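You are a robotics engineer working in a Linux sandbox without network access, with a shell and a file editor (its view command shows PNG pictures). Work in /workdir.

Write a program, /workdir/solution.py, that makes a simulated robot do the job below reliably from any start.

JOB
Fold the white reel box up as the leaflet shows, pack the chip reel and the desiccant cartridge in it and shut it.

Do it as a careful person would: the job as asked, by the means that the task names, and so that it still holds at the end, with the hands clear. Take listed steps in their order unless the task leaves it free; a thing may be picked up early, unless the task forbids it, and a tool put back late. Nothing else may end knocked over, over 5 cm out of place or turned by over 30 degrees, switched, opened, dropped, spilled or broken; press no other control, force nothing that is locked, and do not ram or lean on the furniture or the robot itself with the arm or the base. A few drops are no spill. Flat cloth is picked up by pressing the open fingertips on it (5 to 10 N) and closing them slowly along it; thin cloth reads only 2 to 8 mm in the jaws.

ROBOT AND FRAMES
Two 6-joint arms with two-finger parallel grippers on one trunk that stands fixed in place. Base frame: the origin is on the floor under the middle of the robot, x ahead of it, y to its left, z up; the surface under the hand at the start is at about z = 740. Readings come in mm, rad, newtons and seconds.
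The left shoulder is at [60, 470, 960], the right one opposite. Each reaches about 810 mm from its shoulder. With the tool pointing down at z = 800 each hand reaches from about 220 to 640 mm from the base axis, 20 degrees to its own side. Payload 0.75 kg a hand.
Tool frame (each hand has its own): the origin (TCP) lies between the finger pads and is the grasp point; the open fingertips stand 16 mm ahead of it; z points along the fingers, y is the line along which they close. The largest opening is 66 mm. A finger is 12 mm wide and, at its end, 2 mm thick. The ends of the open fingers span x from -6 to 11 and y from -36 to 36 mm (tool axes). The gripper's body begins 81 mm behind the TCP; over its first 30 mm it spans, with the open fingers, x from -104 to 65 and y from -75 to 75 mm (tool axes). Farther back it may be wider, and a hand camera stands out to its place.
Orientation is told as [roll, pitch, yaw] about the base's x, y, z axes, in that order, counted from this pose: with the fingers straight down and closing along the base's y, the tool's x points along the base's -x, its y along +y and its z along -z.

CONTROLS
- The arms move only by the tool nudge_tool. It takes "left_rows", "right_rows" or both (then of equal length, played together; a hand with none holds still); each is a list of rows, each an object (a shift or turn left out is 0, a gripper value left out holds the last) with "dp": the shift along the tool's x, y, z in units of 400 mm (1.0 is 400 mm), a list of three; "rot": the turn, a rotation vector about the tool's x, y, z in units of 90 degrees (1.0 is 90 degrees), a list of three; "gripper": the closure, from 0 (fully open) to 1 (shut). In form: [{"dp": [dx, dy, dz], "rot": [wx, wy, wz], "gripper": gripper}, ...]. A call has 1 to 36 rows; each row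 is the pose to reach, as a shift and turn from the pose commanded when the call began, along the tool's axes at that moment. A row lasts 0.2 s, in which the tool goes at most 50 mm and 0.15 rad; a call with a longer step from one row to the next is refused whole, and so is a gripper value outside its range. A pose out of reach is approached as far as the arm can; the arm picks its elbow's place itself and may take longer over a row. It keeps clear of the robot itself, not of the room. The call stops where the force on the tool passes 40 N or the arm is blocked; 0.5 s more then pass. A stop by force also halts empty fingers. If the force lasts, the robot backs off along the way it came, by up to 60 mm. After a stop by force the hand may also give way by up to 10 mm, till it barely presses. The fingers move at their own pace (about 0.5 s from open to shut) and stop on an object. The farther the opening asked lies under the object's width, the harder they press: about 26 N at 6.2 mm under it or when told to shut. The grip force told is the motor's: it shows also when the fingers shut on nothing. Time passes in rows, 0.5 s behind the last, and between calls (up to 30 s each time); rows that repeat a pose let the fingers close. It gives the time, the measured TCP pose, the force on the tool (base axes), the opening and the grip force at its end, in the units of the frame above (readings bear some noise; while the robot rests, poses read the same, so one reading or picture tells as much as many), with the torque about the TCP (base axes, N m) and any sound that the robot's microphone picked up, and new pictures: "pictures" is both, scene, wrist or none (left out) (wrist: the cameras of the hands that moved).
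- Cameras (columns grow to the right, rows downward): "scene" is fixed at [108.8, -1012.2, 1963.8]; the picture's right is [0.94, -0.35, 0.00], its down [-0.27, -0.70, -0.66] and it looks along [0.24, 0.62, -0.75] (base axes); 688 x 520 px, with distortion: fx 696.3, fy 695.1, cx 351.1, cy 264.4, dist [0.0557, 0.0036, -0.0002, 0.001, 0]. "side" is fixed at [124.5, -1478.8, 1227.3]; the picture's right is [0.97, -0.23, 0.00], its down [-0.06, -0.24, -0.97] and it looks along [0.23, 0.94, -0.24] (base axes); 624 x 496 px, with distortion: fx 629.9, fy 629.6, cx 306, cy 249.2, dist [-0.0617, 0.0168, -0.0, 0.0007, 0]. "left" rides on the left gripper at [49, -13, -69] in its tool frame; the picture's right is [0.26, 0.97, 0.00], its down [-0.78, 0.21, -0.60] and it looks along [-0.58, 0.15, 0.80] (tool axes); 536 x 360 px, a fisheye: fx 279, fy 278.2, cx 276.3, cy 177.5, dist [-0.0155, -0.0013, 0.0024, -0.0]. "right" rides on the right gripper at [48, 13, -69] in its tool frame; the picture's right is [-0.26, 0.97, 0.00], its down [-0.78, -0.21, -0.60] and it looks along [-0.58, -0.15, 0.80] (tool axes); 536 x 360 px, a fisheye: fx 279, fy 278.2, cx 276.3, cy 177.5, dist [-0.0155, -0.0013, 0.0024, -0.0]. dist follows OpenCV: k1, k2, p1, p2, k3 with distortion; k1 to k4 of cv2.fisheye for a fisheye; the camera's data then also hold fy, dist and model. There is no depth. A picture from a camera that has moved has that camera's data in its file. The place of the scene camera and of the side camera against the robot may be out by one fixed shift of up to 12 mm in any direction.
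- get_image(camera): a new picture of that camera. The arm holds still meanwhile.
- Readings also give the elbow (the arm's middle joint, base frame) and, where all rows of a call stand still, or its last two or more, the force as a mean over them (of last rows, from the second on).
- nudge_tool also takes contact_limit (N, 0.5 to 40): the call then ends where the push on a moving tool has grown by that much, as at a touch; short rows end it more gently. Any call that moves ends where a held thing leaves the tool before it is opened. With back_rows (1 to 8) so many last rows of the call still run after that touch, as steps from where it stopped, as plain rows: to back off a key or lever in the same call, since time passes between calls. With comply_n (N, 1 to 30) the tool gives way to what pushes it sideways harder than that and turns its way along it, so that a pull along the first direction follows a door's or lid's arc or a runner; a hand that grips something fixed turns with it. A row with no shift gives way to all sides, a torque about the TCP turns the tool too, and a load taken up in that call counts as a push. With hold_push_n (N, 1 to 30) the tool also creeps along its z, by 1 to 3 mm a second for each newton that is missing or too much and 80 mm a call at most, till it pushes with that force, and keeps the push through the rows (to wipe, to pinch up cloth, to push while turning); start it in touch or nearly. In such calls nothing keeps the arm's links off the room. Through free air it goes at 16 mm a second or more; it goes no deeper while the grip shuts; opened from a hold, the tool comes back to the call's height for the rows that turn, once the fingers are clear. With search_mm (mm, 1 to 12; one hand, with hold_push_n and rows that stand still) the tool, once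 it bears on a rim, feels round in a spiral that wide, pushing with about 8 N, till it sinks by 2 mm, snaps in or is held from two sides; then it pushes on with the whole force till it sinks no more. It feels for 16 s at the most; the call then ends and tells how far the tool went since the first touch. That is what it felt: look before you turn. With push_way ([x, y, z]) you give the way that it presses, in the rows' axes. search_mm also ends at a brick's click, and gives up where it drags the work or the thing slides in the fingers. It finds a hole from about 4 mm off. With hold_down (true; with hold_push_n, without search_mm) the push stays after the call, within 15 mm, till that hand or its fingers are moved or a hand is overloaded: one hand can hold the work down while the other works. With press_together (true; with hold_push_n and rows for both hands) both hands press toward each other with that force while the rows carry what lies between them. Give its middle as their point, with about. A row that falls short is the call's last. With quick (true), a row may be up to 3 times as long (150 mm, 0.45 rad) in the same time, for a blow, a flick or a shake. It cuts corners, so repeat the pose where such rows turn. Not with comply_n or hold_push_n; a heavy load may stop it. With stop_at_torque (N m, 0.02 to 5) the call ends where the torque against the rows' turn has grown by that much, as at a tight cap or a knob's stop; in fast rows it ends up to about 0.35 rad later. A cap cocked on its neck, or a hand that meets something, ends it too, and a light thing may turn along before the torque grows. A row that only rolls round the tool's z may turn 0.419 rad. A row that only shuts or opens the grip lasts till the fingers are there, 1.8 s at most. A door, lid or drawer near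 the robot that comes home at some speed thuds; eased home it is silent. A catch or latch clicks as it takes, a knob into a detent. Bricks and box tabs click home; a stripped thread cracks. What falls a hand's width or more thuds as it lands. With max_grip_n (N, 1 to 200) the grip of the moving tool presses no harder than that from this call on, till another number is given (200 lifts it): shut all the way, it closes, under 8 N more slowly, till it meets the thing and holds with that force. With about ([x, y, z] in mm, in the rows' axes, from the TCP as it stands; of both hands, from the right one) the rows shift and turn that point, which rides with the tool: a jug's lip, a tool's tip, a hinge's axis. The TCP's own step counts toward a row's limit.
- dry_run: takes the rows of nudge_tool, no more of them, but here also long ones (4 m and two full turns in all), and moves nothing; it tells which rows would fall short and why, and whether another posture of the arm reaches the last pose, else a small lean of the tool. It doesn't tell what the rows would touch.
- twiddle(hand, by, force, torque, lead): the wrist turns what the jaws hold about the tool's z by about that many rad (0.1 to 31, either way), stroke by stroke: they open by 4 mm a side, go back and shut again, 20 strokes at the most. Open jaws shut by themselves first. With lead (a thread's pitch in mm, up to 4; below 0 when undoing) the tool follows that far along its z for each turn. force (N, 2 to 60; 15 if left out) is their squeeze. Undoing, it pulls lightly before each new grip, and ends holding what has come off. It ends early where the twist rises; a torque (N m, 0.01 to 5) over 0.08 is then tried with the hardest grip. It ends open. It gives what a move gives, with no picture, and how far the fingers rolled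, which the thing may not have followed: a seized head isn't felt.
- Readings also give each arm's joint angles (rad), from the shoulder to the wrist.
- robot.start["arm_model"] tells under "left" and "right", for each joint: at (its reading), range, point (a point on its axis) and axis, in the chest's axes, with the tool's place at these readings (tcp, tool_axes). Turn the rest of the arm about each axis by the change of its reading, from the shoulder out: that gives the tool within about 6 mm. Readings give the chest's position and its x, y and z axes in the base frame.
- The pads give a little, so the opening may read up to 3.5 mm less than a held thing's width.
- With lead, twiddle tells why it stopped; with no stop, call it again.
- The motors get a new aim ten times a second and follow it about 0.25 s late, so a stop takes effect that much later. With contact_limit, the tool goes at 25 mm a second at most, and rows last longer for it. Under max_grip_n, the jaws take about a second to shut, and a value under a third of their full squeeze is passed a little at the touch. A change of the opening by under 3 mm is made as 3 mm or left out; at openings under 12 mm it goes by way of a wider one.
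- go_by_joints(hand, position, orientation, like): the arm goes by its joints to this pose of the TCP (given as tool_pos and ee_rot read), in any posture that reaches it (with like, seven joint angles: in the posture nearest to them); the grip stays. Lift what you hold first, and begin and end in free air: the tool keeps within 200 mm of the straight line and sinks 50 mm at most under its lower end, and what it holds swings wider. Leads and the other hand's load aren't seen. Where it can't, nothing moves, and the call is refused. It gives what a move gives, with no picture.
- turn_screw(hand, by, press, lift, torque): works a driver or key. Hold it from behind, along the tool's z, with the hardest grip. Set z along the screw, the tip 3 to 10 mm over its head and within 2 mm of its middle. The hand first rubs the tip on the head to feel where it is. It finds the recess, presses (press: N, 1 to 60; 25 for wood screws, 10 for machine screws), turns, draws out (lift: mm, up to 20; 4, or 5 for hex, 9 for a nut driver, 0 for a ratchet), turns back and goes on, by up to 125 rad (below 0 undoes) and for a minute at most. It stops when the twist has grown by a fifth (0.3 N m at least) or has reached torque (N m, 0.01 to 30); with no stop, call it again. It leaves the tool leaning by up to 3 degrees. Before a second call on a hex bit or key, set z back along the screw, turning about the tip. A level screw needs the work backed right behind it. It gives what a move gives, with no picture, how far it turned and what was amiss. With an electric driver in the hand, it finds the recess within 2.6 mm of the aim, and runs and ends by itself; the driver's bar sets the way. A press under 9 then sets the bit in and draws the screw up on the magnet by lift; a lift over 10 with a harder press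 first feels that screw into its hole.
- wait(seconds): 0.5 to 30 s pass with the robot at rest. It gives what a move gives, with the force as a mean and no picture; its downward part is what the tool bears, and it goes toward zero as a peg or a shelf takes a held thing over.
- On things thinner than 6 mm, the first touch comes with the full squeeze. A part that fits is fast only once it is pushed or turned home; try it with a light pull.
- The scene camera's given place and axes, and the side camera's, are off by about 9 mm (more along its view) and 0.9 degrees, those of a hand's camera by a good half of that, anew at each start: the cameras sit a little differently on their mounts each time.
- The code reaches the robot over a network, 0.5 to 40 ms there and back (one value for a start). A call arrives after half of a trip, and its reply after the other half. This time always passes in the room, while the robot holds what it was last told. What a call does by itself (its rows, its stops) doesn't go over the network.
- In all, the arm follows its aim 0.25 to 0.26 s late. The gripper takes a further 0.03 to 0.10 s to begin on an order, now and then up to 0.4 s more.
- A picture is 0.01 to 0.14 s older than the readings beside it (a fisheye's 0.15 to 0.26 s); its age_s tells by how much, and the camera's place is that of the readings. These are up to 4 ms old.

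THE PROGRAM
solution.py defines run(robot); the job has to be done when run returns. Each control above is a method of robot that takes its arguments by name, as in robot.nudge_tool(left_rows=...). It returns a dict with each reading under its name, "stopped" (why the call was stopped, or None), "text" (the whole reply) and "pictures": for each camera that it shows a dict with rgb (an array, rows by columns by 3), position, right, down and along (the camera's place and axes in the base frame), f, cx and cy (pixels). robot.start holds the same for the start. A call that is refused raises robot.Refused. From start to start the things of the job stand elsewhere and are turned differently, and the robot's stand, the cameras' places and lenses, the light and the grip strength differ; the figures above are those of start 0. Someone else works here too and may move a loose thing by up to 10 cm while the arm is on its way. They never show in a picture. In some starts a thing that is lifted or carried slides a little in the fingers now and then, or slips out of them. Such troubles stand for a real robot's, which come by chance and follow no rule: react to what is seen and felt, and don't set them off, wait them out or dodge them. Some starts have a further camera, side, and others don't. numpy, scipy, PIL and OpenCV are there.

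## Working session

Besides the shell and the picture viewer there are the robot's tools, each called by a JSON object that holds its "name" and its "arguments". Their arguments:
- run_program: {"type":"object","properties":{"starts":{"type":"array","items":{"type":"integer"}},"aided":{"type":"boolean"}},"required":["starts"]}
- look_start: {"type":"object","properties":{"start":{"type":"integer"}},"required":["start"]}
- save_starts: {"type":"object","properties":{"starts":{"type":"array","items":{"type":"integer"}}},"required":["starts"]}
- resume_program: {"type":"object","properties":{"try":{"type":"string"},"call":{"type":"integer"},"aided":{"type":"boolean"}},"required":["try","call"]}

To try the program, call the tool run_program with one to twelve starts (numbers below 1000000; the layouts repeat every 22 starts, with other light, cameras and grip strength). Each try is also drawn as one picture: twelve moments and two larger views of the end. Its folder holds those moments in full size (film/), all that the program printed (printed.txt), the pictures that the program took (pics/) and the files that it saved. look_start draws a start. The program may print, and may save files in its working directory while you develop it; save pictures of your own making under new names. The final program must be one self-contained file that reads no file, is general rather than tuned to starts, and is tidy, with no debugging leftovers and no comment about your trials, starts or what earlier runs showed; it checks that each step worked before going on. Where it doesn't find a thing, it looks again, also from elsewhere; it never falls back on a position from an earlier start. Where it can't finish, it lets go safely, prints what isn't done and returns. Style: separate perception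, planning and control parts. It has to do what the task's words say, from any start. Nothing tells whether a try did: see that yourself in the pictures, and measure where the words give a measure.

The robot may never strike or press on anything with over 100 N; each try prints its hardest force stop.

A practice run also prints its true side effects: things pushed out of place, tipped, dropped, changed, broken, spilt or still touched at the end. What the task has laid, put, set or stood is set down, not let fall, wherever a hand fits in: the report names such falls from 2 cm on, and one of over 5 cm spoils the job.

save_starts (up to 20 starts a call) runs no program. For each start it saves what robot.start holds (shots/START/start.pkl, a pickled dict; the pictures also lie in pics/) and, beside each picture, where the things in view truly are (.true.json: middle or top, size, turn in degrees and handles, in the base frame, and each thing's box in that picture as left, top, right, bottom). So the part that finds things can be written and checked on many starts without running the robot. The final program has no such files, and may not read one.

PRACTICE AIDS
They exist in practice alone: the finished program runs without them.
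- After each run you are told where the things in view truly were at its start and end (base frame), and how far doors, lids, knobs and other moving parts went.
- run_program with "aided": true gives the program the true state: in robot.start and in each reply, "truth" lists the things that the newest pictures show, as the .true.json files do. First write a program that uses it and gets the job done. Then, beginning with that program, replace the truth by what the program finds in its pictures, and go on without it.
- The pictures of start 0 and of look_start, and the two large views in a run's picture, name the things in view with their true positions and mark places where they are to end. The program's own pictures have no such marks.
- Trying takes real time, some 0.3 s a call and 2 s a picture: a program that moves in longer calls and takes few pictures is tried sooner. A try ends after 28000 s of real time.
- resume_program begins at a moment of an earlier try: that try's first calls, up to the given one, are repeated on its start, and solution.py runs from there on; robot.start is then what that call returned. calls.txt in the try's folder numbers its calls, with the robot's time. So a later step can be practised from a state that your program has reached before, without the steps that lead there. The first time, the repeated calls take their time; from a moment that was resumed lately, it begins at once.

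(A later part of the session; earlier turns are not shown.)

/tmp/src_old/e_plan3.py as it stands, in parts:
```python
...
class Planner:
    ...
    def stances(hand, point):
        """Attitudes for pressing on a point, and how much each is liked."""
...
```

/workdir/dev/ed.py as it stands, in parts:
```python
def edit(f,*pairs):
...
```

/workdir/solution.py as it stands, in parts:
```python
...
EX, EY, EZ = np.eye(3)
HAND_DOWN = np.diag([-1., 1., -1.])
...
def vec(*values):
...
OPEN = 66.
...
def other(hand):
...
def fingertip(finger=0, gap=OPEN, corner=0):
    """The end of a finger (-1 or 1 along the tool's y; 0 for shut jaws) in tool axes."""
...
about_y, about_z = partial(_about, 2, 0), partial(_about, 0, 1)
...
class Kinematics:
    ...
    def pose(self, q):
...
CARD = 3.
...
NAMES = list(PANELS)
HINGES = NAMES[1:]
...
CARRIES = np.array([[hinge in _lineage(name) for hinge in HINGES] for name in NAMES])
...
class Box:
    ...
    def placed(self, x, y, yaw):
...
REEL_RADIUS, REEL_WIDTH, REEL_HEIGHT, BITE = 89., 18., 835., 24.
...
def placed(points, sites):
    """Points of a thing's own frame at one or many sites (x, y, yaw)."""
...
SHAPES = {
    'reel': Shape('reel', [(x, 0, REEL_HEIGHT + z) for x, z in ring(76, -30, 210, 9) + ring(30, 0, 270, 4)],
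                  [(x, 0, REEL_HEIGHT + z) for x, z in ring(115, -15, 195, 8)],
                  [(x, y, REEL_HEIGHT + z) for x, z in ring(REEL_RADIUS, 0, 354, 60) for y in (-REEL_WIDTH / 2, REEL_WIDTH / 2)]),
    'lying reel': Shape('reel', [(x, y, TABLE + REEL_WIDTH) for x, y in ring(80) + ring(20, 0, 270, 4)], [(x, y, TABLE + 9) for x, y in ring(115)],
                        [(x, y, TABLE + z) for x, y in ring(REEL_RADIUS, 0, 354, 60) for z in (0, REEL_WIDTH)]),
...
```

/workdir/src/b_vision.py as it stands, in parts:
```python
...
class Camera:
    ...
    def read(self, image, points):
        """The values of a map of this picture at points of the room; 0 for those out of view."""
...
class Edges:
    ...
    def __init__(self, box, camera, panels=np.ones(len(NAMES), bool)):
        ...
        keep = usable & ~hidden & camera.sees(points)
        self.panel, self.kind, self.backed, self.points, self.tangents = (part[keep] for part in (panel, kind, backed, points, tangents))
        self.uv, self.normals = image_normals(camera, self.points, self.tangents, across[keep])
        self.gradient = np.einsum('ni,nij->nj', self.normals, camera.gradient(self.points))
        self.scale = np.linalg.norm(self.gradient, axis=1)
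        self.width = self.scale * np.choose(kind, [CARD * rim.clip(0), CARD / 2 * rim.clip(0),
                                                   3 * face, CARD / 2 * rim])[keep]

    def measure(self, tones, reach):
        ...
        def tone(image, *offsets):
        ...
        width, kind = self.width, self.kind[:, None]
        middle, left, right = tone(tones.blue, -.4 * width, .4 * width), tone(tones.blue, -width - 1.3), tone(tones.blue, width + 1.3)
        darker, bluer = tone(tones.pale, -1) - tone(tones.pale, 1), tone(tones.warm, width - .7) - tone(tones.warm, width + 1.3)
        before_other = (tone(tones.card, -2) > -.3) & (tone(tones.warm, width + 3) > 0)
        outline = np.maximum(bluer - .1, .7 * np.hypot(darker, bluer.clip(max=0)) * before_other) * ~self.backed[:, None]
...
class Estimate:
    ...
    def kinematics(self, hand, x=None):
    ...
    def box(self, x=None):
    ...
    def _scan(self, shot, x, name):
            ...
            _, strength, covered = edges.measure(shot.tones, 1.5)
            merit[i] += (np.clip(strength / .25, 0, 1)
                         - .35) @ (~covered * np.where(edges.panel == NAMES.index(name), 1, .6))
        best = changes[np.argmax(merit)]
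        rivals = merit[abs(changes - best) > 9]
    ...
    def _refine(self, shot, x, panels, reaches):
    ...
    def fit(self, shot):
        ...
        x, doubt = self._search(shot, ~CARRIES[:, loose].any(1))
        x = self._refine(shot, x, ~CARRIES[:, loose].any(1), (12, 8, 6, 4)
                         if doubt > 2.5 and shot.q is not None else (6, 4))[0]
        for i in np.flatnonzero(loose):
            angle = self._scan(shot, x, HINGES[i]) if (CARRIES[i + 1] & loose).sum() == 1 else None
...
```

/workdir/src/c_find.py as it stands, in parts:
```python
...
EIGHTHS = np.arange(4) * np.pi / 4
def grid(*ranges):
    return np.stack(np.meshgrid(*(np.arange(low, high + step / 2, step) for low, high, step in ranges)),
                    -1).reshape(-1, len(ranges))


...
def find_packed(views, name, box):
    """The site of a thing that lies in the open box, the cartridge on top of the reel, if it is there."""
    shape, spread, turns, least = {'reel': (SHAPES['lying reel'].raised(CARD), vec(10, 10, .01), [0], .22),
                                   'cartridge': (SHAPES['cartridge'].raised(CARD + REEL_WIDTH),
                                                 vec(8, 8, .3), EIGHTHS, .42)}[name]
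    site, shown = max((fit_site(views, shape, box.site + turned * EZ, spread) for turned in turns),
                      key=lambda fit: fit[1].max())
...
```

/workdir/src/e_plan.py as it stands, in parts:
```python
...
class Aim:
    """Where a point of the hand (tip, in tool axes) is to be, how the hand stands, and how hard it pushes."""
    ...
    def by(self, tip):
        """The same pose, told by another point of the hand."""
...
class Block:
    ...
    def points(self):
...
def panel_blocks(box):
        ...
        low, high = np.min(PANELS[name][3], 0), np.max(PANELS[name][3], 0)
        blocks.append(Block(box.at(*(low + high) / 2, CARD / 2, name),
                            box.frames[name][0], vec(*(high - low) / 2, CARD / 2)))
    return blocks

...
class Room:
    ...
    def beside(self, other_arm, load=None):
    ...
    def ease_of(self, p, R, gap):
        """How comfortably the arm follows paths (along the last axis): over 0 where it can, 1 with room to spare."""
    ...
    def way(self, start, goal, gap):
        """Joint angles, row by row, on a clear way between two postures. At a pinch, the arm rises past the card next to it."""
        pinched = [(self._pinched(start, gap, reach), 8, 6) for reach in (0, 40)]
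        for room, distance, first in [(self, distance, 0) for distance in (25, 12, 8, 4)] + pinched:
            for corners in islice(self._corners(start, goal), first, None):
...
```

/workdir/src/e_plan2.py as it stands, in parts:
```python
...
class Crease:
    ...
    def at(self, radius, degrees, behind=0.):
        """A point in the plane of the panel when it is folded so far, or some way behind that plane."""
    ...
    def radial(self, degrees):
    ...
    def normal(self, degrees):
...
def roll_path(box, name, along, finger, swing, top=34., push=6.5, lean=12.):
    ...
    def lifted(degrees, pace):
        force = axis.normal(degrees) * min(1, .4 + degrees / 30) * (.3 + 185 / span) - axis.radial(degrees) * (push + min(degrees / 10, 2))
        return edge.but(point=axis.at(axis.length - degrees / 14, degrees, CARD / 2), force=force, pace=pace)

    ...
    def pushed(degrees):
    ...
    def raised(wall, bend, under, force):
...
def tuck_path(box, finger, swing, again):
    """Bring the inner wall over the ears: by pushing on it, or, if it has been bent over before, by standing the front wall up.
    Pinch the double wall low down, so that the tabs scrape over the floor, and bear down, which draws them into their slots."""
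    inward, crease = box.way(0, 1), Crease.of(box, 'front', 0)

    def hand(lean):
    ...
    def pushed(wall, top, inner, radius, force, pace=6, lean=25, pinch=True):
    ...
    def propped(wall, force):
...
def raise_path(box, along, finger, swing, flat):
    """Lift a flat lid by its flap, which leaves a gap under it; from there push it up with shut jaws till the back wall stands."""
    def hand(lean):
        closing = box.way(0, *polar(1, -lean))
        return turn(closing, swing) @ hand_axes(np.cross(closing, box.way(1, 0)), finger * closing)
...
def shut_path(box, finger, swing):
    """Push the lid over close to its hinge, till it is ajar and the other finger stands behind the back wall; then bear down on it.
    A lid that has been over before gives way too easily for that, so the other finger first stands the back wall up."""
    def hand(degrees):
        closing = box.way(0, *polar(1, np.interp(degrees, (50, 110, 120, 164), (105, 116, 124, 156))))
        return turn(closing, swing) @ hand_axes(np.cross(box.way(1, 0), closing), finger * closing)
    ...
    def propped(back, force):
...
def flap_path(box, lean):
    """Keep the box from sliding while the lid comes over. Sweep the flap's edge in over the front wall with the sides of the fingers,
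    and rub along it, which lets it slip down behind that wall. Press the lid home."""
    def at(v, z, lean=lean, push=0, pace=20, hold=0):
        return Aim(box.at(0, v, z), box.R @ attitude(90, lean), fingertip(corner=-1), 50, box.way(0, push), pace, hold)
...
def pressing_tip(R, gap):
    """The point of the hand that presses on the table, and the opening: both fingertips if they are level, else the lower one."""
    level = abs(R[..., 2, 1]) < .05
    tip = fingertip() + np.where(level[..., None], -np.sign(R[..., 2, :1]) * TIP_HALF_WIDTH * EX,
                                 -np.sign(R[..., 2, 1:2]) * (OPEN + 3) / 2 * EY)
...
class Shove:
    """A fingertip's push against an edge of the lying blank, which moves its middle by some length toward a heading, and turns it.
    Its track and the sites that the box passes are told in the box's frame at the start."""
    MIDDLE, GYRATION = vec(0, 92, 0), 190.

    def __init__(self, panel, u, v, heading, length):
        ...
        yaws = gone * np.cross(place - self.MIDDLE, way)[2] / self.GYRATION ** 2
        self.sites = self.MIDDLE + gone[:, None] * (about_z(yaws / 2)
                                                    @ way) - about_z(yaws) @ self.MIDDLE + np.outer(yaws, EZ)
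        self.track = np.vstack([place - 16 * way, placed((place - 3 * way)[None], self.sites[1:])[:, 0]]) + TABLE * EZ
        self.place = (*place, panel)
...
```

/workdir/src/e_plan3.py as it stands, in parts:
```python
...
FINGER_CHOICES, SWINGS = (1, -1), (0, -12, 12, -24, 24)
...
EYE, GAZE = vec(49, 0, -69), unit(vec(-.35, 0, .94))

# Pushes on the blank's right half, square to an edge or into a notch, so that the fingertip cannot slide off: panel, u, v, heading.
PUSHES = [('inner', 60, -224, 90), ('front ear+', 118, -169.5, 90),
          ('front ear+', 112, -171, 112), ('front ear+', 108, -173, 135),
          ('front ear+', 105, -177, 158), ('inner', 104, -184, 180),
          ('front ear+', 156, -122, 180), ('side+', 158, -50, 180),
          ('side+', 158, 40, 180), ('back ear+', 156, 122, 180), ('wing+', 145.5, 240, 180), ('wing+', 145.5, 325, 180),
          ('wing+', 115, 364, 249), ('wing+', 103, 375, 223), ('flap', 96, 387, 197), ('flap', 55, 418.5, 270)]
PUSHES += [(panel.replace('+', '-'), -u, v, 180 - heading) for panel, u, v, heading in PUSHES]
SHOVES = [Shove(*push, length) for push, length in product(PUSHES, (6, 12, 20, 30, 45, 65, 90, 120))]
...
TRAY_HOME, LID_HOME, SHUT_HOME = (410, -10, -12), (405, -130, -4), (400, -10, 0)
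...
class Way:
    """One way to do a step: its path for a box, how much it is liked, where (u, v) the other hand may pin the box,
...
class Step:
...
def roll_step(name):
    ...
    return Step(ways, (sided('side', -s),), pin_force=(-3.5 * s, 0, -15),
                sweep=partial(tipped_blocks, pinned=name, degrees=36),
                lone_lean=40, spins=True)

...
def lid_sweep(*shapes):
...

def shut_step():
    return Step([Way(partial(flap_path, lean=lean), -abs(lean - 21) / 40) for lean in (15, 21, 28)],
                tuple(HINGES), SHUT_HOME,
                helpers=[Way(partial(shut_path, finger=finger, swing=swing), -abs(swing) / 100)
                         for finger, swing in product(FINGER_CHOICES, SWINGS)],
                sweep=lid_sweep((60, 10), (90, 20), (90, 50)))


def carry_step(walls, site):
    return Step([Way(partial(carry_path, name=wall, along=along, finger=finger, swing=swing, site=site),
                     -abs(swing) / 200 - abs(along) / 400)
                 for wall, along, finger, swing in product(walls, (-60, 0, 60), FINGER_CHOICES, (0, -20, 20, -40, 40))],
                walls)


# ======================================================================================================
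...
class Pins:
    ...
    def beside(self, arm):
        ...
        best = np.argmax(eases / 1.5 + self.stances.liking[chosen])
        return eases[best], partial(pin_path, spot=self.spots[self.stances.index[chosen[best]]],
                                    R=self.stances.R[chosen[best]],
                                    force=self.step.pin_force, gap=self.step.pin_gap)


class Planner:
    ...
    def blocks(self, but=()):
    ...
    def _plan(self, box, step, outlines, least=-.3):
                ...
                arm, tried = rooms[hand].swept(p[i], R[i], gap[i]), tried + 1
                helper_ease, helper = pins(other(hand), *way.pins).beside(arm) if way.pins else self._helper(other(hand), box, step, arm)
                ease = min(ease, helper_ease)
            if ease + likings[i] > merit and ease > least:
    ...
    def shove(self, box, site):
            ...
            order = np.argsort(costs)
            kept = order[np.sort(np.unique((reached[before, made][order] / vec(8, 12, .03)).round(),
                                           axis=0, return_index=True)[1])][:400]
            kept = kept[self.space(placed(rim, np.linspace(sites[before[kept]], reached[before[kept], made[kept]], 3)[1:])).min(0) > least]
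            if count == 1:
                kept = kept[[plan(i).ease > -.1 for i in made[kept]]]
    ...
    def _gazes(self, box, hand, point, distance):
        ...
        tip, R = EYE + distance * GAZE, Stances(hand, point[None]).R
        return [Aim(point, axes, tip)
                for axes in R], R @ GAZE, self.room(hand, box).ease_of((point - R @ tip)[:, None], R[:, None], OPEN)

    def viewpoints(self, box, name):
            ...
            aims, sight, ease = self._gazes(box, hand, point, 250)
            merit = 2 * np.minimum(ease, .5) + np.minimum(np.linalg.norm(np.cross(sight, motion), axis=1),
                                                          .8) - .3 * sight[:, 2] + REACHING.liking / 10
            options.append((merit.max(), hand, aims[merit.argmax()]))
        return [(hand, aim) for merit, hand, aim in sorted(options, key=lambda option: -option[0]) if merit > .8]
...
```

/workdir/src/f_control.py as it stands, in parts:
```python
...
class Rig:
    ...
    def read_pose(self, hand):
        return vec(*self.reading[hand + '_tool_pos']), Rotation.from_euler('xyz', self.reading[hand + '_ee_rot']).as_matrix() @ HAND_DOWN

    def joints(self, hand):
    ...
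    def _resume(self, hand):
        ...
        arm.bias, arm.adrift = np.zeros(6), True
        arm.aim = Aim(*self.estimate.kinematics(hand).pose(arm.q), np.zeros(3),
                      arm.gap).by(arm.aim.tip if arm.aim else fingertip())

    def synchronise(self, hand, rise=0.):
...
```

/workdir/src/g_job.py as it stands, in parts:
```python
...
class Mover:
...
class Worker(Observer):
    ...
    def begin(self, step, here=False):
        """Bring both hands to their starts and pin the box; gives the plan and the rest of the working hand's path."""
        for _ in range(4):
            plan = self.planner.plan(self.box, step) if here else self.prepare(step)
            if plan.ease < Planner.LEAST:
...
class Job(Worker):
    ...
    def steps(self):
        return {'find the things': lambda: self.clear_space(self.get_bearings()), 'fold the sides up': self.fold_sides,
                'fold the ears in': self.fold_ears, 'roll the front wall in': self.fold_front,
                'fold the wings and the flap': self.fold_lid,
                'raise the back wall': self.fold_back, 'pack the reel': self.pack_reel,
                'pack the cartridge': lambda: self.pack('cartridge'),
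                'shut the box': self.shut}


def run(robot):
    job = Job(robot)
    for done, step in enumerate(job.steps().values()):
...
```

```bash
cd /workdir && cat > /tmp/e1.py <<'EOF'
exec(open('/workdir/dev/ed.py').read())
edit('src/b_vision.py',
'''        self.panel, self.kind, self.backed, self.points, self.tangents = (part[keep] for part in (panel, kind, backed, points, tangents))
''','''        self.panel, self.kind, self.backed = panel[keep], kind[keep], backed[keep]
        self.points, self.tangents = points[keep], tangents[keep]
''',
'''        self.width = self.scale * np.choose(kind, [CARD * rim.clip(0), CARD / 2 * rim.clip(0),
                                                   3 * face, CARD / 2 * rim])[keep]
''','''        widths = np.choose(kind, [CARD * rim.clip(0), CARD / 2 * rim.clip(0), 3 * face, CARD / 2 * rim])
        self.width = self.scale * widths[keep]
''',
'''        middle, left, right = tone(tones.blue, -.4 * width, .4 * width), tone(tones.blue, -width - 1.3), tone(tones.blue, width + 1.3)
        darker, bluer = tone(tones.pale, -1) - tone(tones.pale, 1), tone(tones.warm, width - .7) - tone(tones.warm, width + 1.3)
''','''        middle = tone(tones.blue, -.4 * width, .4 * width)
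        left, right = tone(tones.blue, -width - 1.3), tone(tones.blue, width + 1.3)
        darker = tone(tones.pale, -1) - tone(tones.pale, 1)
        bluer = tone(tones.warm, width - .7) - tone(tones.warm, width + 1.3)
''',
'''            merit[i] += (np.clip(strength / .25, 0, 1)
                         - .35) @ (~covered * np.where(edges.panel == NAMES.index(name), 1, .6))
''','''            weights = ~covered * np.where(edges.panel == NAMES.index(name), 1, .6)
            merit[i] += (np.clip(strength / .25, 0, 1) - .35) @ weights
''',
'''        x = self._refine(shot, x, ~CARRIES[:, loose].any(1), (12, 8, 6, 4)
                         if doubt > 2.5 and shot.q is not None else (6, 4))[0]
''','''        reaches = (12, 8, 6, 4) if doubt > 2.5 and shot.q is not None else (6, 4)
        x = self._refine(shot, x, ~CARRIES[:, loose].any(1), reaches)[0]
''')
edit('src/c_find.py',
'''    return np.stack(np.meshgrid(*(np.arange(low, high + step / 2, step) for low, high, step in ranges)),
                    -1).reshape(-1, len(ranges))
''','''    steps = [np.arange(low, high + step / 2, step) for low, high, step in ranges]
    return np.stack(np.meshgrid(*steps), -1).reshape(-1, len(ranges))
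''',
'''    shape, spread, turns, least = {'reel': (SHAPES['lying reel'].raised(CARD), vec(10, 10, .01), [0], .22),
                                   'cartridge': (SHAPES['cartridge'].raised(CARD + REEL_WIDTH),
                                                 vec(8, 8, .3), EIGHTHS, .42)}[name]
''','''    shape, spread, turns, least = {
        'reel': (SHAPES['lying reel'].raised(CARD), vec(10, 10, .01), [0], .22),
        'cartridge': (SHAPES['cartridge'].raised(CARD + REEL_WIDTH), vec(8, 8, .3), EIGHTHS, .42)}[name]
''')
edit('src/e_plan.py',
'''        """Joint angles, row by row, on a clear way between two postures. At a pinch, the arm rises past the card next to it."""
''','''        """Joint angles, row by row, on a clear way between two postures.
        At a pinch, the arm rises past the card next to it."""
''',
'''        blocks.append(Block(box.at(*(low + high) / 2, CARD / 2, name),
                            box.frames[name][0], vec(*(high - low) / 2, CARD / 2)))
''','''        centre = box.at(*(low + high) / 2, CARD / 2, name)
        blocks.append(Block(centre, box.frames[name][0], vec(*(high - low) / 2, CARD / 2)))
''')
edit('src/e_plan2.py',
'''        force = axis.normal(degrees) * min(1, .4 + degrees / 30) * (.3 + 185 / span) - axis.radial(degrees) * (push + min(degrees / 10, 2))
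''','''        lift = min(1, .4 + degrees / 30) * (.3 + 185 / span)
        force = axis.normal(degrees) * lift - axis.radial(degrees) * (push + min(degrees / 10, 2))
''',
'''    """Bring the inner wall over the ears: by pushing on it, or, if it has been bent over before, by standing the front wall up.
    Pinch the double wall low down, so that the tabs scrape over the floor, and bear down, which draws them into their slots."""
''','''    """Bring the inner wall over the ears: by pushing on it, or, if it has been bent over before, by standing
    the front wall up. Pinch the double wall low down, so that the tabs scrape over the floor, and bear down,
    which draws them into their slots."""
''',
'''    """Lift a flat lid by its flap, which leaves a gap under it; from there push it up with shut jaws till the back wall stands."""
''','''    """Lift a flat lid by its flap, which leaves a gap under it;
    from there push it up with shut jaws till the back wall stands."""
''',
'''    """Push the lid over close to its hinge, till it is ajar and the other finger stands behind the back wall; then bear down on it.
    A lid that has been over before gives way too easily for that, so the other finger first stands the back wall up."""
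''','''    """Push the lid over close to its hinge, till it is ajar and the other finger stands behind the back wall;
    then bear down on it. A lid that has been over before gives way too easily for that, so the other finger
    first stands the back wall up."""
''',
'''    """Keep the box from sliding while the lid comes over. Sweep the flap's edge in over the front wall with the sides of the fingers,
    and rub along it, which lets it slip down behind that wall. Press the lid home."""
''','''    """Keep the box from sliding while the lid comes over. Sweep the flap's edge in over the front wall with
    the sides of the fingers, and rub along it, which lets it slip down behind that wall. Press the lid home."""
''',
'''    """The point of the hand that presses on the table, and the opening: both fingertips if they are level, else the lower one."""
''','''    """The point of the hand that presses on the table, and the opening:
    both fingertips if they are level, else the lower one."""
''',
'''    """A fingertip's push against an edge of the lying blank, which moves its middle by some length toward a heading, and turns it.
    Its track and the sites that the box passes are told in the box's frame at the start."""
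''','''    """A fingertip's push against an edge of the lying blank, which moves its middle by some length toward a heading,
    and turns it. Its track and the sites that the box passes are told in the box's frame at the start."""
''',
'''    over = [propped(40, 0), propped(55, 1), propped(72, 3), propped(88, 5)] if again else \\
        [pushed(*shape, pinch=False) for shape in ((50, 28, 12, 24, 1), (72, 34, 12, 20, 2.5), (88, 45, 16, 14, 8, 4),
                                                   (89, 68, 20, 12, 11, 1.2),
                                                   (89, 92, 22, 13, 12, 1.2))] + [pushed(88, 92, 30, 20, 10, 3)]
''','''    bends = ((50, 28, 12, 24, 1), (72, 34, 12, 20, 2.5), (88, 45, 16, 14, 8, 4),
             (89, 68, 20, 12, 11, 1.2), (89, 92, 22, 13, 12, 1.2))
    over = [propped(40, 0), propped(55, 1), propped(72, 3), propped(88, 5)] if again else \\
        [pushed(*bend, pinch=False) for bend in bends] + [pushed(88, 92, 30, 20, 10, 3)]
''',
'''    up = [propped(back, 0), propped((back + 90) / 2, 2), propped(90, 4)] if lid > 35 else \\
        [pushed(*step) for step in ((back, lid, 165, 0), (65, lid + 2, 130, 1),
                                    (88, lid + 6, 80, 2), (90, 34, 56, 2.5), (90, 48, 56, 2.5))]
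''','''    pushes = (back, lid, 165, 0), (65, lid + 2, 130, 1), (88, lid + 6, 80, 2), (90, 34, 56, 2.5), (90, 48, 56, 2.5)
    up = [propped(back, 0), propped((back + 90) / 2, 2), propped(90, 4)] if lid > 35 else [pushed(*push) for push in pushes]
''',
'''        self.sites = self.MIDDLE + gone[:, None] * (about_z(yaws / 2)
                                                    @ way) - about_z(yaws) @ self.MIDDLE + np.outer(yaws, EZ)
''','''        middles = self.MIDDLE + gone[:, None] * (about_z(yaws / 2) @ way)
        self.sites = middles - about_z(yaws) @ self.MIDDLE + np.outer(yaws, EZ)
''')
edit('src/e_plan3.py',
('# Pushes on the blank', 'PUSHES += '),
'''# Pushes on the blank's right half, square to an edge or into a notch, so that the fingertip cannot slide off:
# panel, u, v, heading.
PUSHES = [('inner', 60, -224, 90), ('front ear+', 118, -169.5, 90), ('front ear+', 112, -171, 112),
          ('front ear+', 108, -173, 135), ('front ear+', 105, -177, 158), ('inner', 104, -184, 180),
          ('front ear+', 156, -122, 180), ('side+', 158, -50, 180), ('side+', 158, 40, 180),
          ('back ear+', 156, 122, 180), ('wing+', 145.5, 240, 180), ('wing+', 145.5, 325, 180),
          ('wing+', 115, 364, 249), ('wing+', 103, 375, 223), ('flap', 96, 387, 197), ('flap', 55, 418.5, 270)]
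''',
'''                sweep=partial(tipped_blocks, pinned=name, degrees=36),
                lone_lean=40, spins=True)''','''                sweep=partial(tipped_blocks, pinned=name, degrees=36), lone_lean=40, spins=True)''',
('def shut_step', '# ====='),
'''def shut_step():
    ways = [Way(partial(flap_path, lean=lean), -abs(lean - 21) / 40) for lean in (15, 21, 28)]
    helpers = [Way(partial(shut_path, finger=finger, swing=swing), -abs(swing) / 100)
               for finger, swing in product(FINGER_CHOICES, SWINGS)]
    return Step(ways, tuple(HINGES), SHUT_HOME, helpers=helpers, sweep=lid_sweep((60, 10), (90, 20), (90, 50)))


def carry_step(walls, site):
    ways = [Way(partial(carry_path, name=wall, along=along, finger=finger, swing=swing, site=site),
                -abs(swing) / 200 - abs(along) / 400)
            for wall, along, finger, swing in product(walls, (-60, 0, 60), FINGER_CHOICES, (0, -20, 20, -40, 40))]
    return Step(ways, walls)


''',
'''        return eases[best], partial(pin_path, spot=self.spots[self.stances.index[chosen[best]]],
                                    R=self.stances.R[chosen[best]],
                                    force=self.step.pin_force, gap=self.step.pin_gap)
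''','''        spot, R = self.spots[self.stances.index[chosen[best]]], self.stances.R[chosen[best]]
        return eases[best], partial(pin_path, spot=spot, R=R, force=self.step.pin_force, gap=self.step.pin_gap)
''',
'''                helper_ease, helper = pins(other(hand), *way.pins).beside(arm) if way.pins else self._helper(other(hand), box, step, arm)
''','''                helper_ease, helper = pins(other(hand), *way.pins).beside(arm) if way.pins else \\
                    self._helper(other(hand), box, step, arm)
''',
'''            kept = order[np.sort(np.unique((reached[before, made][order] / vec(8, 12, .03)).round(),
                                           axis=0, return_index=True)[1])][:400]
            kept = kept[self.space(placed(rim, np.linspace(sites[before[kept]], reached[before[kept], made[kept]], 3)[1:])).min(0) > least]
''','''            cells = (reached[before, made][order] / vec(8, 12, .03)).round()
            kept = order[np.sort(np.unique(cells, axis=0, return_index=True)[1])][:400]
            passed = np.linspace(sites[before[kept]], reached[before[kept], made[kept]], 3)[1:]
            kept = kept[self.space(placed(rim, passed)).min(0) > least]
''',
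'''        return [Aim(point, axes, tip)
                for axes in R], R @ GAZE, self.room(hand, box).ease_of((point - R @ tip)[:, None], R[:, None], OPEN)
''','''        ease = self.room(hand, box).ease_of((point - R @ tip)[:, None], R[:, None], OPEN)
        return [Aim(point, axes, tip) for axes in R], R @ GAZE, ease
''',
'''            merit = 2 * np.minimum(ease, .5) + np.minimum(np.linalg.norm(np.cross(sight, motion), axis=1),
                                                          .8) - .3 * sight[:, 2] + REACHING.liking / 10
''','''            sideways = np.linalg.norm(np.cross(sight, motion), axis=1)
            merit = 2 * np.minimum(ease, .5) + np.minimum(sideways, .8) - .3 * sight[:, 2] + REACHING.liking / 10
''')
edit('src/f_control.py',
'''        return vec(*self.reading[hand + '_tool_pos']), Rotation.from_euler('xyz', self.reading[hand + '_ee_rot']).as_matrix() @ HAND_DOWN
''','''        turned = Rotation.from_euler('xyz', self.reading[hand + '_ee_rot']).as_matrix()
        return vec(*self.reading[hand + '_tool_pos']), turned @ HAND_DOWN
''',
'''        arm.aim = Aim(*self.estimate.kinematics(hand).pose(arm.q), np.zeros(3),
                      arm.gap).by(arm.aim.tip if arm.aim else fingertip())
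''','''        tip = arm.aim.tip if arm.aim else fingertip()
        arm.aim = Aim(*self.estimate.kinematics(hand).pose(arm.q), np.zeros(3), arm.gap).by(tip)
''')
edit('src/g_job.py',
("        return {'find the things'", "\n\ndef run"),
'''        return {'find the things': lambda: self.clear_space(self.get_bearings()),
                'fold the sides up': self.fold_sides,
                'fold the ears in': self.fold_ears,
                'roll the front wall in': self.fold_front,
                'fold the wings and the flap': self.fold_lid,
                'raise the back wall': self.fold_back,
                'pack the reel': self.pack_reel,
                'pack the cartridge': lambda: self.pack('cartridge'),
                'shut the box': self.shut}
''',
'''        for _ in range(4):
            if place is not None and abs(place - goal).max() > 5.5:''',
'''        for tolerance in (5.5, 6.2, 6.9, 7.5):
            if place is not None and abs(place - goal).max() > tolerance:''')
EOF
cat dev/ed.py; python3 /tmp/e1.py && cat src/[a-y]_*.py > solution.py && python3 -c "import solution" && awk 'length($0)>125' solution.py; grep -n -B3 -A1 '^# =====' solution.py | grep -v '# ' | head -0; python3 - <<'EOF'
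import re
t=open('/workdir/solution.py').read()
for m in re.finditer(r'\n+(?=# =+\n# \w)',t):
    print(len(m[0]), t[m.end():m.end()+200].split('\n')[1])
EOF
sed -n '/^def shut_step/,/^class Plan:/p' solution.py; tail -32 solution.py
```

```text
def edit(f,*pairs):
    p='/workdir/'+f; s=open(p).read()
    for a,b in zip(pairs[::2],pairs[1::2]):
        if isinstance(a,tuple):
            i=s.index(a[0]); j=s.index(a[1],i+1); s=s[:i]+b+s[j:]
        else:
            assert s.count(a)==1,(s.count(a),a); s=s.replace(a,b)
    open(p,'w').write(s)
2 # Geometry
3 # Models: the arms
3 # Models: the box
3 # Models: the things to pack
3 # Perception: cameras and pictures
3 # Perception: the edges of the box
3 # Perception: one estimate of the arms' errors, the scene camera's error, and the state of the 
4 # Perception: finding things in views (pairs of a camera in the base frame and the tones of its
2 # Planning: paths of a hand and the room around it
3 # Planning: the paths of the folds. A path is a list of stages, each a list of aims; it starts 
2 # Planning: the steps, and the ways to do each
3 # Planning: which hand does a step and how, what the other hand does, and where the box has to 
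2 # Control: soft joints with friction, driven through nudge_tool
4 # Control: getting about, and looking
3 # Control: skills
3 # The job
def shut_step():
    ways = [Way(partial(flap_path, lean=lean), -abs(lean - 21) / 40) for lean in (15, 21, 28)]
    helpers = [Way(partial(shut_path, finger=finger, swing=swing), -abs(swing) / 100)
               for finger, swing in product(FINGER_CHOICES, SWINGS)]
    return Step(ways, tuple(HINGES), SHUT_HOME, helpers=helpers, sweep=lid_sweep((60, 10), (90, 20), (90, 50)))


def carry_step(walls, site):
    ways = [Way(partial(carry_path, name=wall, along=along, finger=finger, swing=swing, site=site),
                -abs(swing) / 200 - abs(along) / 400)
            for wall, along, finger, swing in product(walls, (-60, 0, 60), FINGER_CHOICES, (0, -20, 20, -40, 40))]
    return Step(ways, walls)


# ======================================================================================================
# Planning: which hand does a step and how, what the other hand does, and where the box has to stand
# ======================================================================================================

@dataclass
class Plan:
            if place is not None and abs(place - goal).max() > tolerance:
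                heading = max((45, 135, 225, 315), key=lambda heading: (place - goal) @ polar(1, heading))
                self.attempt('centring the reel',
                             lambda: self.nudge_reel(heading, place @ polar(1, heading), goal @ polar(1, heading)))
                place = self.seen_in_box('reel')

    def shut(self):
        self.achieve('shutting the lid', lambda: self.angle('back') + self.angle('lid') > 178.5, self.close_lid, ['lid'])

    def steps(self):
        return {'find the things': lambda: self.clear_space(self.get_bearings()),
                'fold the sides up': self.fold_sides,
                'fold the ears in': self.fold_ears,
                'roll the front wall in': self.fold_front,
                'fold the wings and the flap': self.fold_lid,
                'raise the back wall': self.fold_back,
                'pack the reel': self.pack_reel,
                'pack the cartridge': lambda: self.pack('cartridge'),
                'shut the box': self.shut}


def run(robot):
    job = Job(robot)
    for done, step in enumerate(job.steps().values()):
        try:
            step()
        except (Failure, robot.Refused) as trouble:
            print(f'Stopped, since {trouble}. Not done: {", ".join(list(job.steps())[done:])}.')
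            with suppress(Failure, robot.Refused):
                job.let_go()
            return
    print('The box is folded, packed and shut.')
```

```bash
cd /workdir && python3 - <<'EOF'
import glob
fs=sorted(glob.glob('src/[a-y]_*.py'))
for f in fs:
    t=open(f).read().strip('\n')
    open(f,'w').write(t+('\n' if f==fs[-1] else '\n\n\n'))
EOF
cat dev/fk dev/mk; dev/mk "free whole"; time dev/fk 13 12; cat src/[a-y]_*.py > solution.py; python3 -c "import solution"; wc solution.py; grep -n -i -E 'truth|open\(|pickle|start [0-9]|run [0-9]|debug|trial ' solution.py | head; md5sum solution.py
```

```text
#!/bin/bash
cd /workdir; python3 dev/fake.py $1; grep -v "=>" /tmp/log.txt | sed 's/E([^)]*)//; s/^#[0-9]* t[0-9]* //' | cut -c1-80 | grep -v "^  " | uniq | head -${2:-60} | tr '\n' ';'; echo
#!/bin/bash
# usage: mk TRIAL [RUN MARK] : builds solution.py from src + shim + trial
cd /workdir; : > /tmp/state.py
if [ -n "$2" ]; then python3 -c "
import pickle,base64
m=pickle.load(open('runs/$2/marks.pkl','rb'))['$3']; print('STATE=%r'%base64.b64encode(pickle.dumps(m)).decode(),file=open('/tmp/state.py','w')); print('call',m['n'])"; fi
cat src/[a-y]_*.py dev/shim.py /tmp/state.py $(for f in $1; do echo dev/$f.py; done) > solution.py; python3 -m py_compile solution.py
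python3 dev/dup.py
step 8
cpu 33 s
bearings   edge [232.   0.];shove  to 364 221 163;shove  to 368 177 163;shove  to 375 298 174;shove  to 407 183 175;shove  to 424 213 185;roll side- {0.58 r a80f1s-24 };fold side- 151 18 {0.32 l a85f-1s-24l8 };tilt side+ {0.67 l a0f1s0 };fold side+ 151 18 {0.27 r a85f-1s-24l14 };carry  to 378 207 174;carry  to 374 160 178;
  2832  16804 140443 solution.py
779:        trial = copy.deepcopy(self)
908:        trial = copy.deepcopy(estimate)
20b1d3b311a960b9a2246e4886f34353  solution.py
real	0m33.334s
user	0m33.316s
sys	0m0.187s
```

{"name": "run_program", "arguments": {"starts": [72,74,75,76,77,81,83,87,70,82,84,86], "aided": false}}

```text
start 72: the program ran to its end; ended at 1702 s after 668 calls; force stops 0; side effects: none; picture: runs/130_start72/film.png
truly, at the start (base frame, mm): white reel box middle [459.0, -12.0, 741.0], turned -5.0 degrees; chip reel middle [393.0, -392.0, 835.0], turned -12.0 degrees; white reel box inside top [459.0, -11.0, 743.0], turned -5.0 degrees; desiccant cartridge middle [471.0, 480.0, 748.0], turned 122.0 degrees; white reel box left back ear middle [341.0, 136.0, 741.0], turned to 0.0 degrees (shut 90.0, open 0.0); white reel box left front ear middle [315.0, -137.0, 741.0], turned to 0.0 degrees (shut 90.0, open 0.0); white reel box left side middle [327.0, 0.0, 741.0], turned to 0.0 degrees (shut 90.0, open 0.0); white reel box back wall middle [472.0, 124.0, 741.0], turned to -0.0 degrees (shut 90.0, open 0.0); white reel box left lid wing middle [363.0, 271.0, 741.0], turned to 0.0 degrees (shut 90.0, open 0.0); white reel box front wall middle [446.0, -149.0, 741.0], turned to -0.0 degrees (shut 90.0, open 0.0); white reel box wall top middle [443.0, -178.0, 741.0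], turned to -0.0 degrees (shut 90.0, open 0.0); white reel box inner wall middle [441.0, -206.0, 741.0], turned to 0.0 degrees (shut 90.0, open 0.0); white reel box lid middle [485.0, 256.0, 741.0], turned to 0.0 degrees (shut 90.0, open 0.0); white reel box right front ear middle [577.0, -162.0, 741.0], turned to 0.0 degrees (shut 90.0, open 0.0); white reel box right back ear middle [603.0, 111.0, 741.0], turned to 0.0 degrees (shut 90.0, open 0.0); reel holder middle [392.0, -392.0, 761.0], turned -102.0 degrees
truly, at the end (base frame, mm): white reel box middle [411.0, -15.0, 741.0], turned 1.0 degrees; chip reel middle [414.0, -14.0, 752.0], turned -45.0 degrees; white reel box inside top [411.0, -13.0, 743.0], turned 1.0 degrees; desiccant cartridge middle [411.0, -11.0, 770.0], turned -89.0 degrees; reel holder middle [392.0, -392.0, 761.0], turned -102.0 degrees; white reel box wall top middle [413.0, -124.0, 793.0], turned to 87.7 degrees (shut 90.0, open 0.0); white reel box front wall middle [413.0, -127.0, 767.0], turned to 89.4 degrees (shut 90.0, open 0.0); white reel box left front ear middle [336.0, -125.0, 767.0], turned to 89.6 degrees (shut 90.0, open 0.0); white reel box inner wall middle [413.0, -120.0, 768.0], turned to 91.5 degrees (shut 90.0, open 0.0); white reel box lid flap middle [413.0, -115.0, 765.0], turned to 85.7 degrees (shut 90.0, open 0.0); white reel box back wall middle [409.0, 98.0, 767.0], turned to 87.6 degrees (shut 90.0, open 0.0); white reel box right front ear middle [490.0, -122.0, 767.0], turned to 89.6 degrees (shut 90.0, open 0.0); white reel box left back ear middle [331.0, 92.0, 767.0], turned to 89.5 degrees (shut 90.0, open 0.0); white reel box right back ear middle [487.0, 95.0, 767.0], turned to 89.5 degrees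 (shut 90.0, open 0.0)
truly, parts that move: white reel box left back ear turns from 90 (shut) to 0 (open) degrees: 0 at the start, -27.9 to 143.4 on the way, 89.5 at the end; white reel box left front ear turns from 90 (shut) to 0 (open) degrees: 0 at the start, -27.9 to 148.1 on the way, 89.6 at the end; white reel box left side turns from 90 (shut) to 0 (open) degrees: 0 at the start, 0 to 146.5 on the way, 89.6 at the end; white reel box back wall turns from 90 (shut) to 0 (open) degrees: -0 at the start, -3.6 to 90.5 on the way, 87.6 at the end; white reel box left lid wing turns from 90 (shut) to 0 (open) degrees: 0 at the start, 0 to 152.8 on the way, 90.8 at the end; white reel box front wall turns from 90 (shut) to 0 (open) degrees: -0 at the start, -0 to 90.5 on the way, 89.4 at the end; white reel box wall top turns from 90 (shut) to 0 (open) degrees: -0 at the start, -0 to 98.2 on the way, 87.7 at the end; white reel box inner wall turns from 90 (shut) to 0 (open) degrees: 0 at the start, 0 to 110.3 on the way, 91.5 at the end
The box is folded, packed and shut.

start 74: the program ran to its end; ended at 1889 s after 781 calls; force stops 0; side effects: none; picture: runs/130_start74/film.png
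truly, at the start (base frame, mm): white reel box middle [475.0, -7.0, 741.0], turned 14.0 degrees; chip reel middle [599.0, -306.0, 835.0], turned 37.0 degrees; white reel box inside top [475.0, -6.0, 743.0], turned 14.0 degrees; desiccant cartridge middle [382.0, 498.0, 748.0], turned -19.0 degrees; white reel box back wall middle [441.0, 126.0, 741.0], turned to -0.0 degrees (shut 90.0, open 0.0); white reel box lid middle [409.0, 254.0, 741.0], turned to 0.0 degrees (shut 90.0, open 0.0); white reel box left back ear middle [313.0, 93.0, 741.0], turned to 0.0 degrees (shut 90.0, open 0.0); white reel box left lid wing middle [289.0, 227.0, 741.0], turned to 0.0 degrees (shut 90.0, open 0.0); white reel box right back ear middle [569.0, 158.0, 741.0], turned to 0.0 degrees (shut 90.0, open 0.0); white reel box right lid wing middle [526.0, 287.0, 741.0], turned to 0.0 degrees (shut 90.0, open 0.0); white reel box left side middle [347.0, -40.0, 741.0], turned to 0.0 degrees (shut 90.0, open 0.0); white reel box lid flap middle [377.0, 377.0, 741.0], turned to 0.0 degrees (shut 90.0, open 0.0); white reel box right side middle [603.0, 25.0, 741.0], turned to 0.0 degrees (shut 90.0, open 0.0); white reel box front wall middle [509.0, -140.0, 741.0], turned to -0.0 degrees (shut 90.0, open 0.0); white reel box left front ear middle [381.0, -173.0, 741.0], turned to 0.0 degrees (shut 90.0, open 0.0); white reel box wall top middle [516.0, -168.0, 741.0], turned to -0.0 degrees (shut 90.0, open 0.0)
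truly, at the end (base frame, mm): white reel box middle [418.0, -10.0, 741.0], turned 2.0 degrees; chip reel middle [413.0, 5.0, 752.0], turned -26.0 degrees; white reel box inside top [417.0, -8.0, 743.0], turned 2.0 degrees; desiccant cartridge middle [414.0, -7.0, 770.0], turned 92.0 degrees; white reel box wall top middle [422.0, -118.0, 793.0], turned to 88.5 degrees (shut 90.0, open 0.0); reel holder middle [597.0, -307.0, 761.0], turned -53.0 degrees; white reel box front wall middle [422.0, -121.0, 767.0], turned to 89.4 degrees (shut 90.0, open 0.0); white reel box left front ear middle [345.0, -121.0, 767.0], turned to 89.6 degrees (shut 90.0, open 0.0); white reel box inner wall middle [422.0, -114.0, 768.0], turned to 90.6 degrees (shut 90.0, open 0.0); white reel box lid flap middle [421.0, -110.0, 765.0], turned to 85.7 degrees (shut 90.0, open 0.0); white reel box back wall middle [413.0, 103.0, 767.0], turned to 87.7 degrees (shut 90.0, open 0.0); white reel box right front ear middle [498.0, -115.0, 767.0], turned to 89.6 degrees (shut 90.0, open 0.0); white reel box left back ear middle [336.0, 96.0, 767.0], turned to 89.5 degrees (shut 90.0, open 0.0); white reel box right back ear middle [491.0, 102.0, 767.0], turned to 89.5 degrees (shut 90.0, open 0.0)
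truly, parts that move: white reel box back wall turns from 90 (shut) to 0 (open) degrees: -0 at the start, -3.6 to 90.5 on the way, 87.7 at the end; white reel box lid turns from 90 (shut) to 0 (open) degrees: 0 at the start, -6.1 to 94.1 on the way, 94.1 at the end; white reel box left back ear turns from 90 (shut) to 0 (open) degrees: 0 at the start, -36.2 to 152.7 on the way, 89.5 at the end; white reel box left lid wing turns from 90 (shut) to 0 (open) degrees: 0 at the start, 0 to 163.4 on the way, 97.4 at the end; white reel box right back ear turns from 90 (shut) to 0 (open) degrees: 0 at the start, -66.9 to 149.7 on the way, 89.5 at the end; white reel box right lid wing turns from 90 (shut) to 0 (open) degrees: 0 at the start, 0 to 159.6 on the way, 95.2 at the end; white reel box left side turns from 90 (shut) to 0 (open) degrees: 0 at the start, 0 to 148.6 on the way, 90.2 at the end; white reel box lid flap turns from 90 (shut) to 0 (open) degrees: 0 at the start, 0 to 130.3 on the way, 85.7 at the end
The box is folded, packed and shut.

start 75: the program ran to its end; ended at 1809 s after 717 calls; force stops 0; side effects: none; picture: runs/130_start75/film.png
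truly, at the start (base frame, mm): white reel box middle [416.0, -117.0, 741.0], turned 10.0 degrees; chip reel middle [535.0, -374.0, 835.0], turned 15.0 degrees; white reel box inside top [415.0, -115.0, 743.0], turned 10.0 degrees; desiccant cartridge middle [532.0, 332.0, 748.0], turned 69.0 degrees; white reel box lid middle [369.0, 148.0, 741.0], turned to 0.0 degrees (shut 90.0, open 0.0); white reel box back wall middle [392.0, 18.0, 741.0], turned to -0.0 degrees (shut 90.0, open 0.0); white reel box left lid wing middle [248.0, 131.0, 741.0], turned to 0.0 degrees (shut 90.0, open 0.0); white reel box left back ear middle [262.0, -5.0, 741.0], turned to 0.0 degrees (shut 90.0, open 0.0); white reel box right lid wing middle [489.0, 173.0, 741.0], turned to 0.0 degrees (shut 90.0, open 0.0); white reel box lid flap middle [347.0, 274.0, 741.0], turned to 0.0 degrees (shut 90.0, open 0.0); white reel box right back ear middle [522.0, 41.0, 741.0], turned to 0.0 degrees (shut 90.0, open 0.0); white reel box front wall middle [440.0, -252.0, 741.0], turned to -0.0 degrees (shut 90.0, open 0.0); white reel box wall top middle [445.0, -281.0, 741.0], turned to -0.0 degrees (shut 90.0, open 0.0); white reel box inner wall middle [449.0, -308.0, 741.0], turned to 0.0 degrees (shut 90.0, open 0.0); white reel box left front ear middle [310.0, -275.0, 741.0], turned to 0.0 degrees (shut 90.0, open 0.0); white reel box left side middle [286.0, -140.0, 741.0], turned to 0.0 degrees (shut 90.0, open 0.0)
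truly, at the end (base frame, mm): white reel box middle [412.0, -12.0, 741.0], turned 3.0 degrees; chip reel middle [408.0, 5.0, 752.0], turned -44.0 degrees; white reel box inside top [412.0, -10.0, 743.0], turned 3.0 degrees; desiccant cartridge middle [412.0, -9.0, 770.0], turned 92.0 degrees; reel holder middle [533.0, -375.0, 761.0], turned -75.0 degrees; white reel box wall top middle [418.0, -120.0, 793.0], turned to 86.5 degrees (shut 90.0, open 0.0); white reel box front wall middle [418.0, -123.0, 767.0], turned to 89.5 degrees (shut 90.0, open 0.0); white reel box left front ear middle [341.0, -124.0, 767.0], turned to 89.6 degrees (shut 90.0, open 0.0); white reel box inner wall middle [417.0, -116.0, 768.0], turned to 92.6 degrees (shut 90.0, open 0.0); white reel box lid flap middle [417.0, -112.0, 765.0], turned to 85.7 degrees (shut 90.0, open 0.0); white reel box back wall middle [407.0, 101.0, 767.0], turned to 87.7 degrees (shut 90.0, open 0.0); white reel box right front ear middle [494.0, -116.0, 767.0], turned to 89.6 degrees (shut 90.0, open 0.0); white reel box left back ear middle [329.0, 93.0, 767.0], turned to 89.5 degrees (shut 90.0, open 0.0); white reel box right back ear middle [484.0, 101.0, 767.0], turned to 89.5 degrees (shut 90.0, open 0.0)
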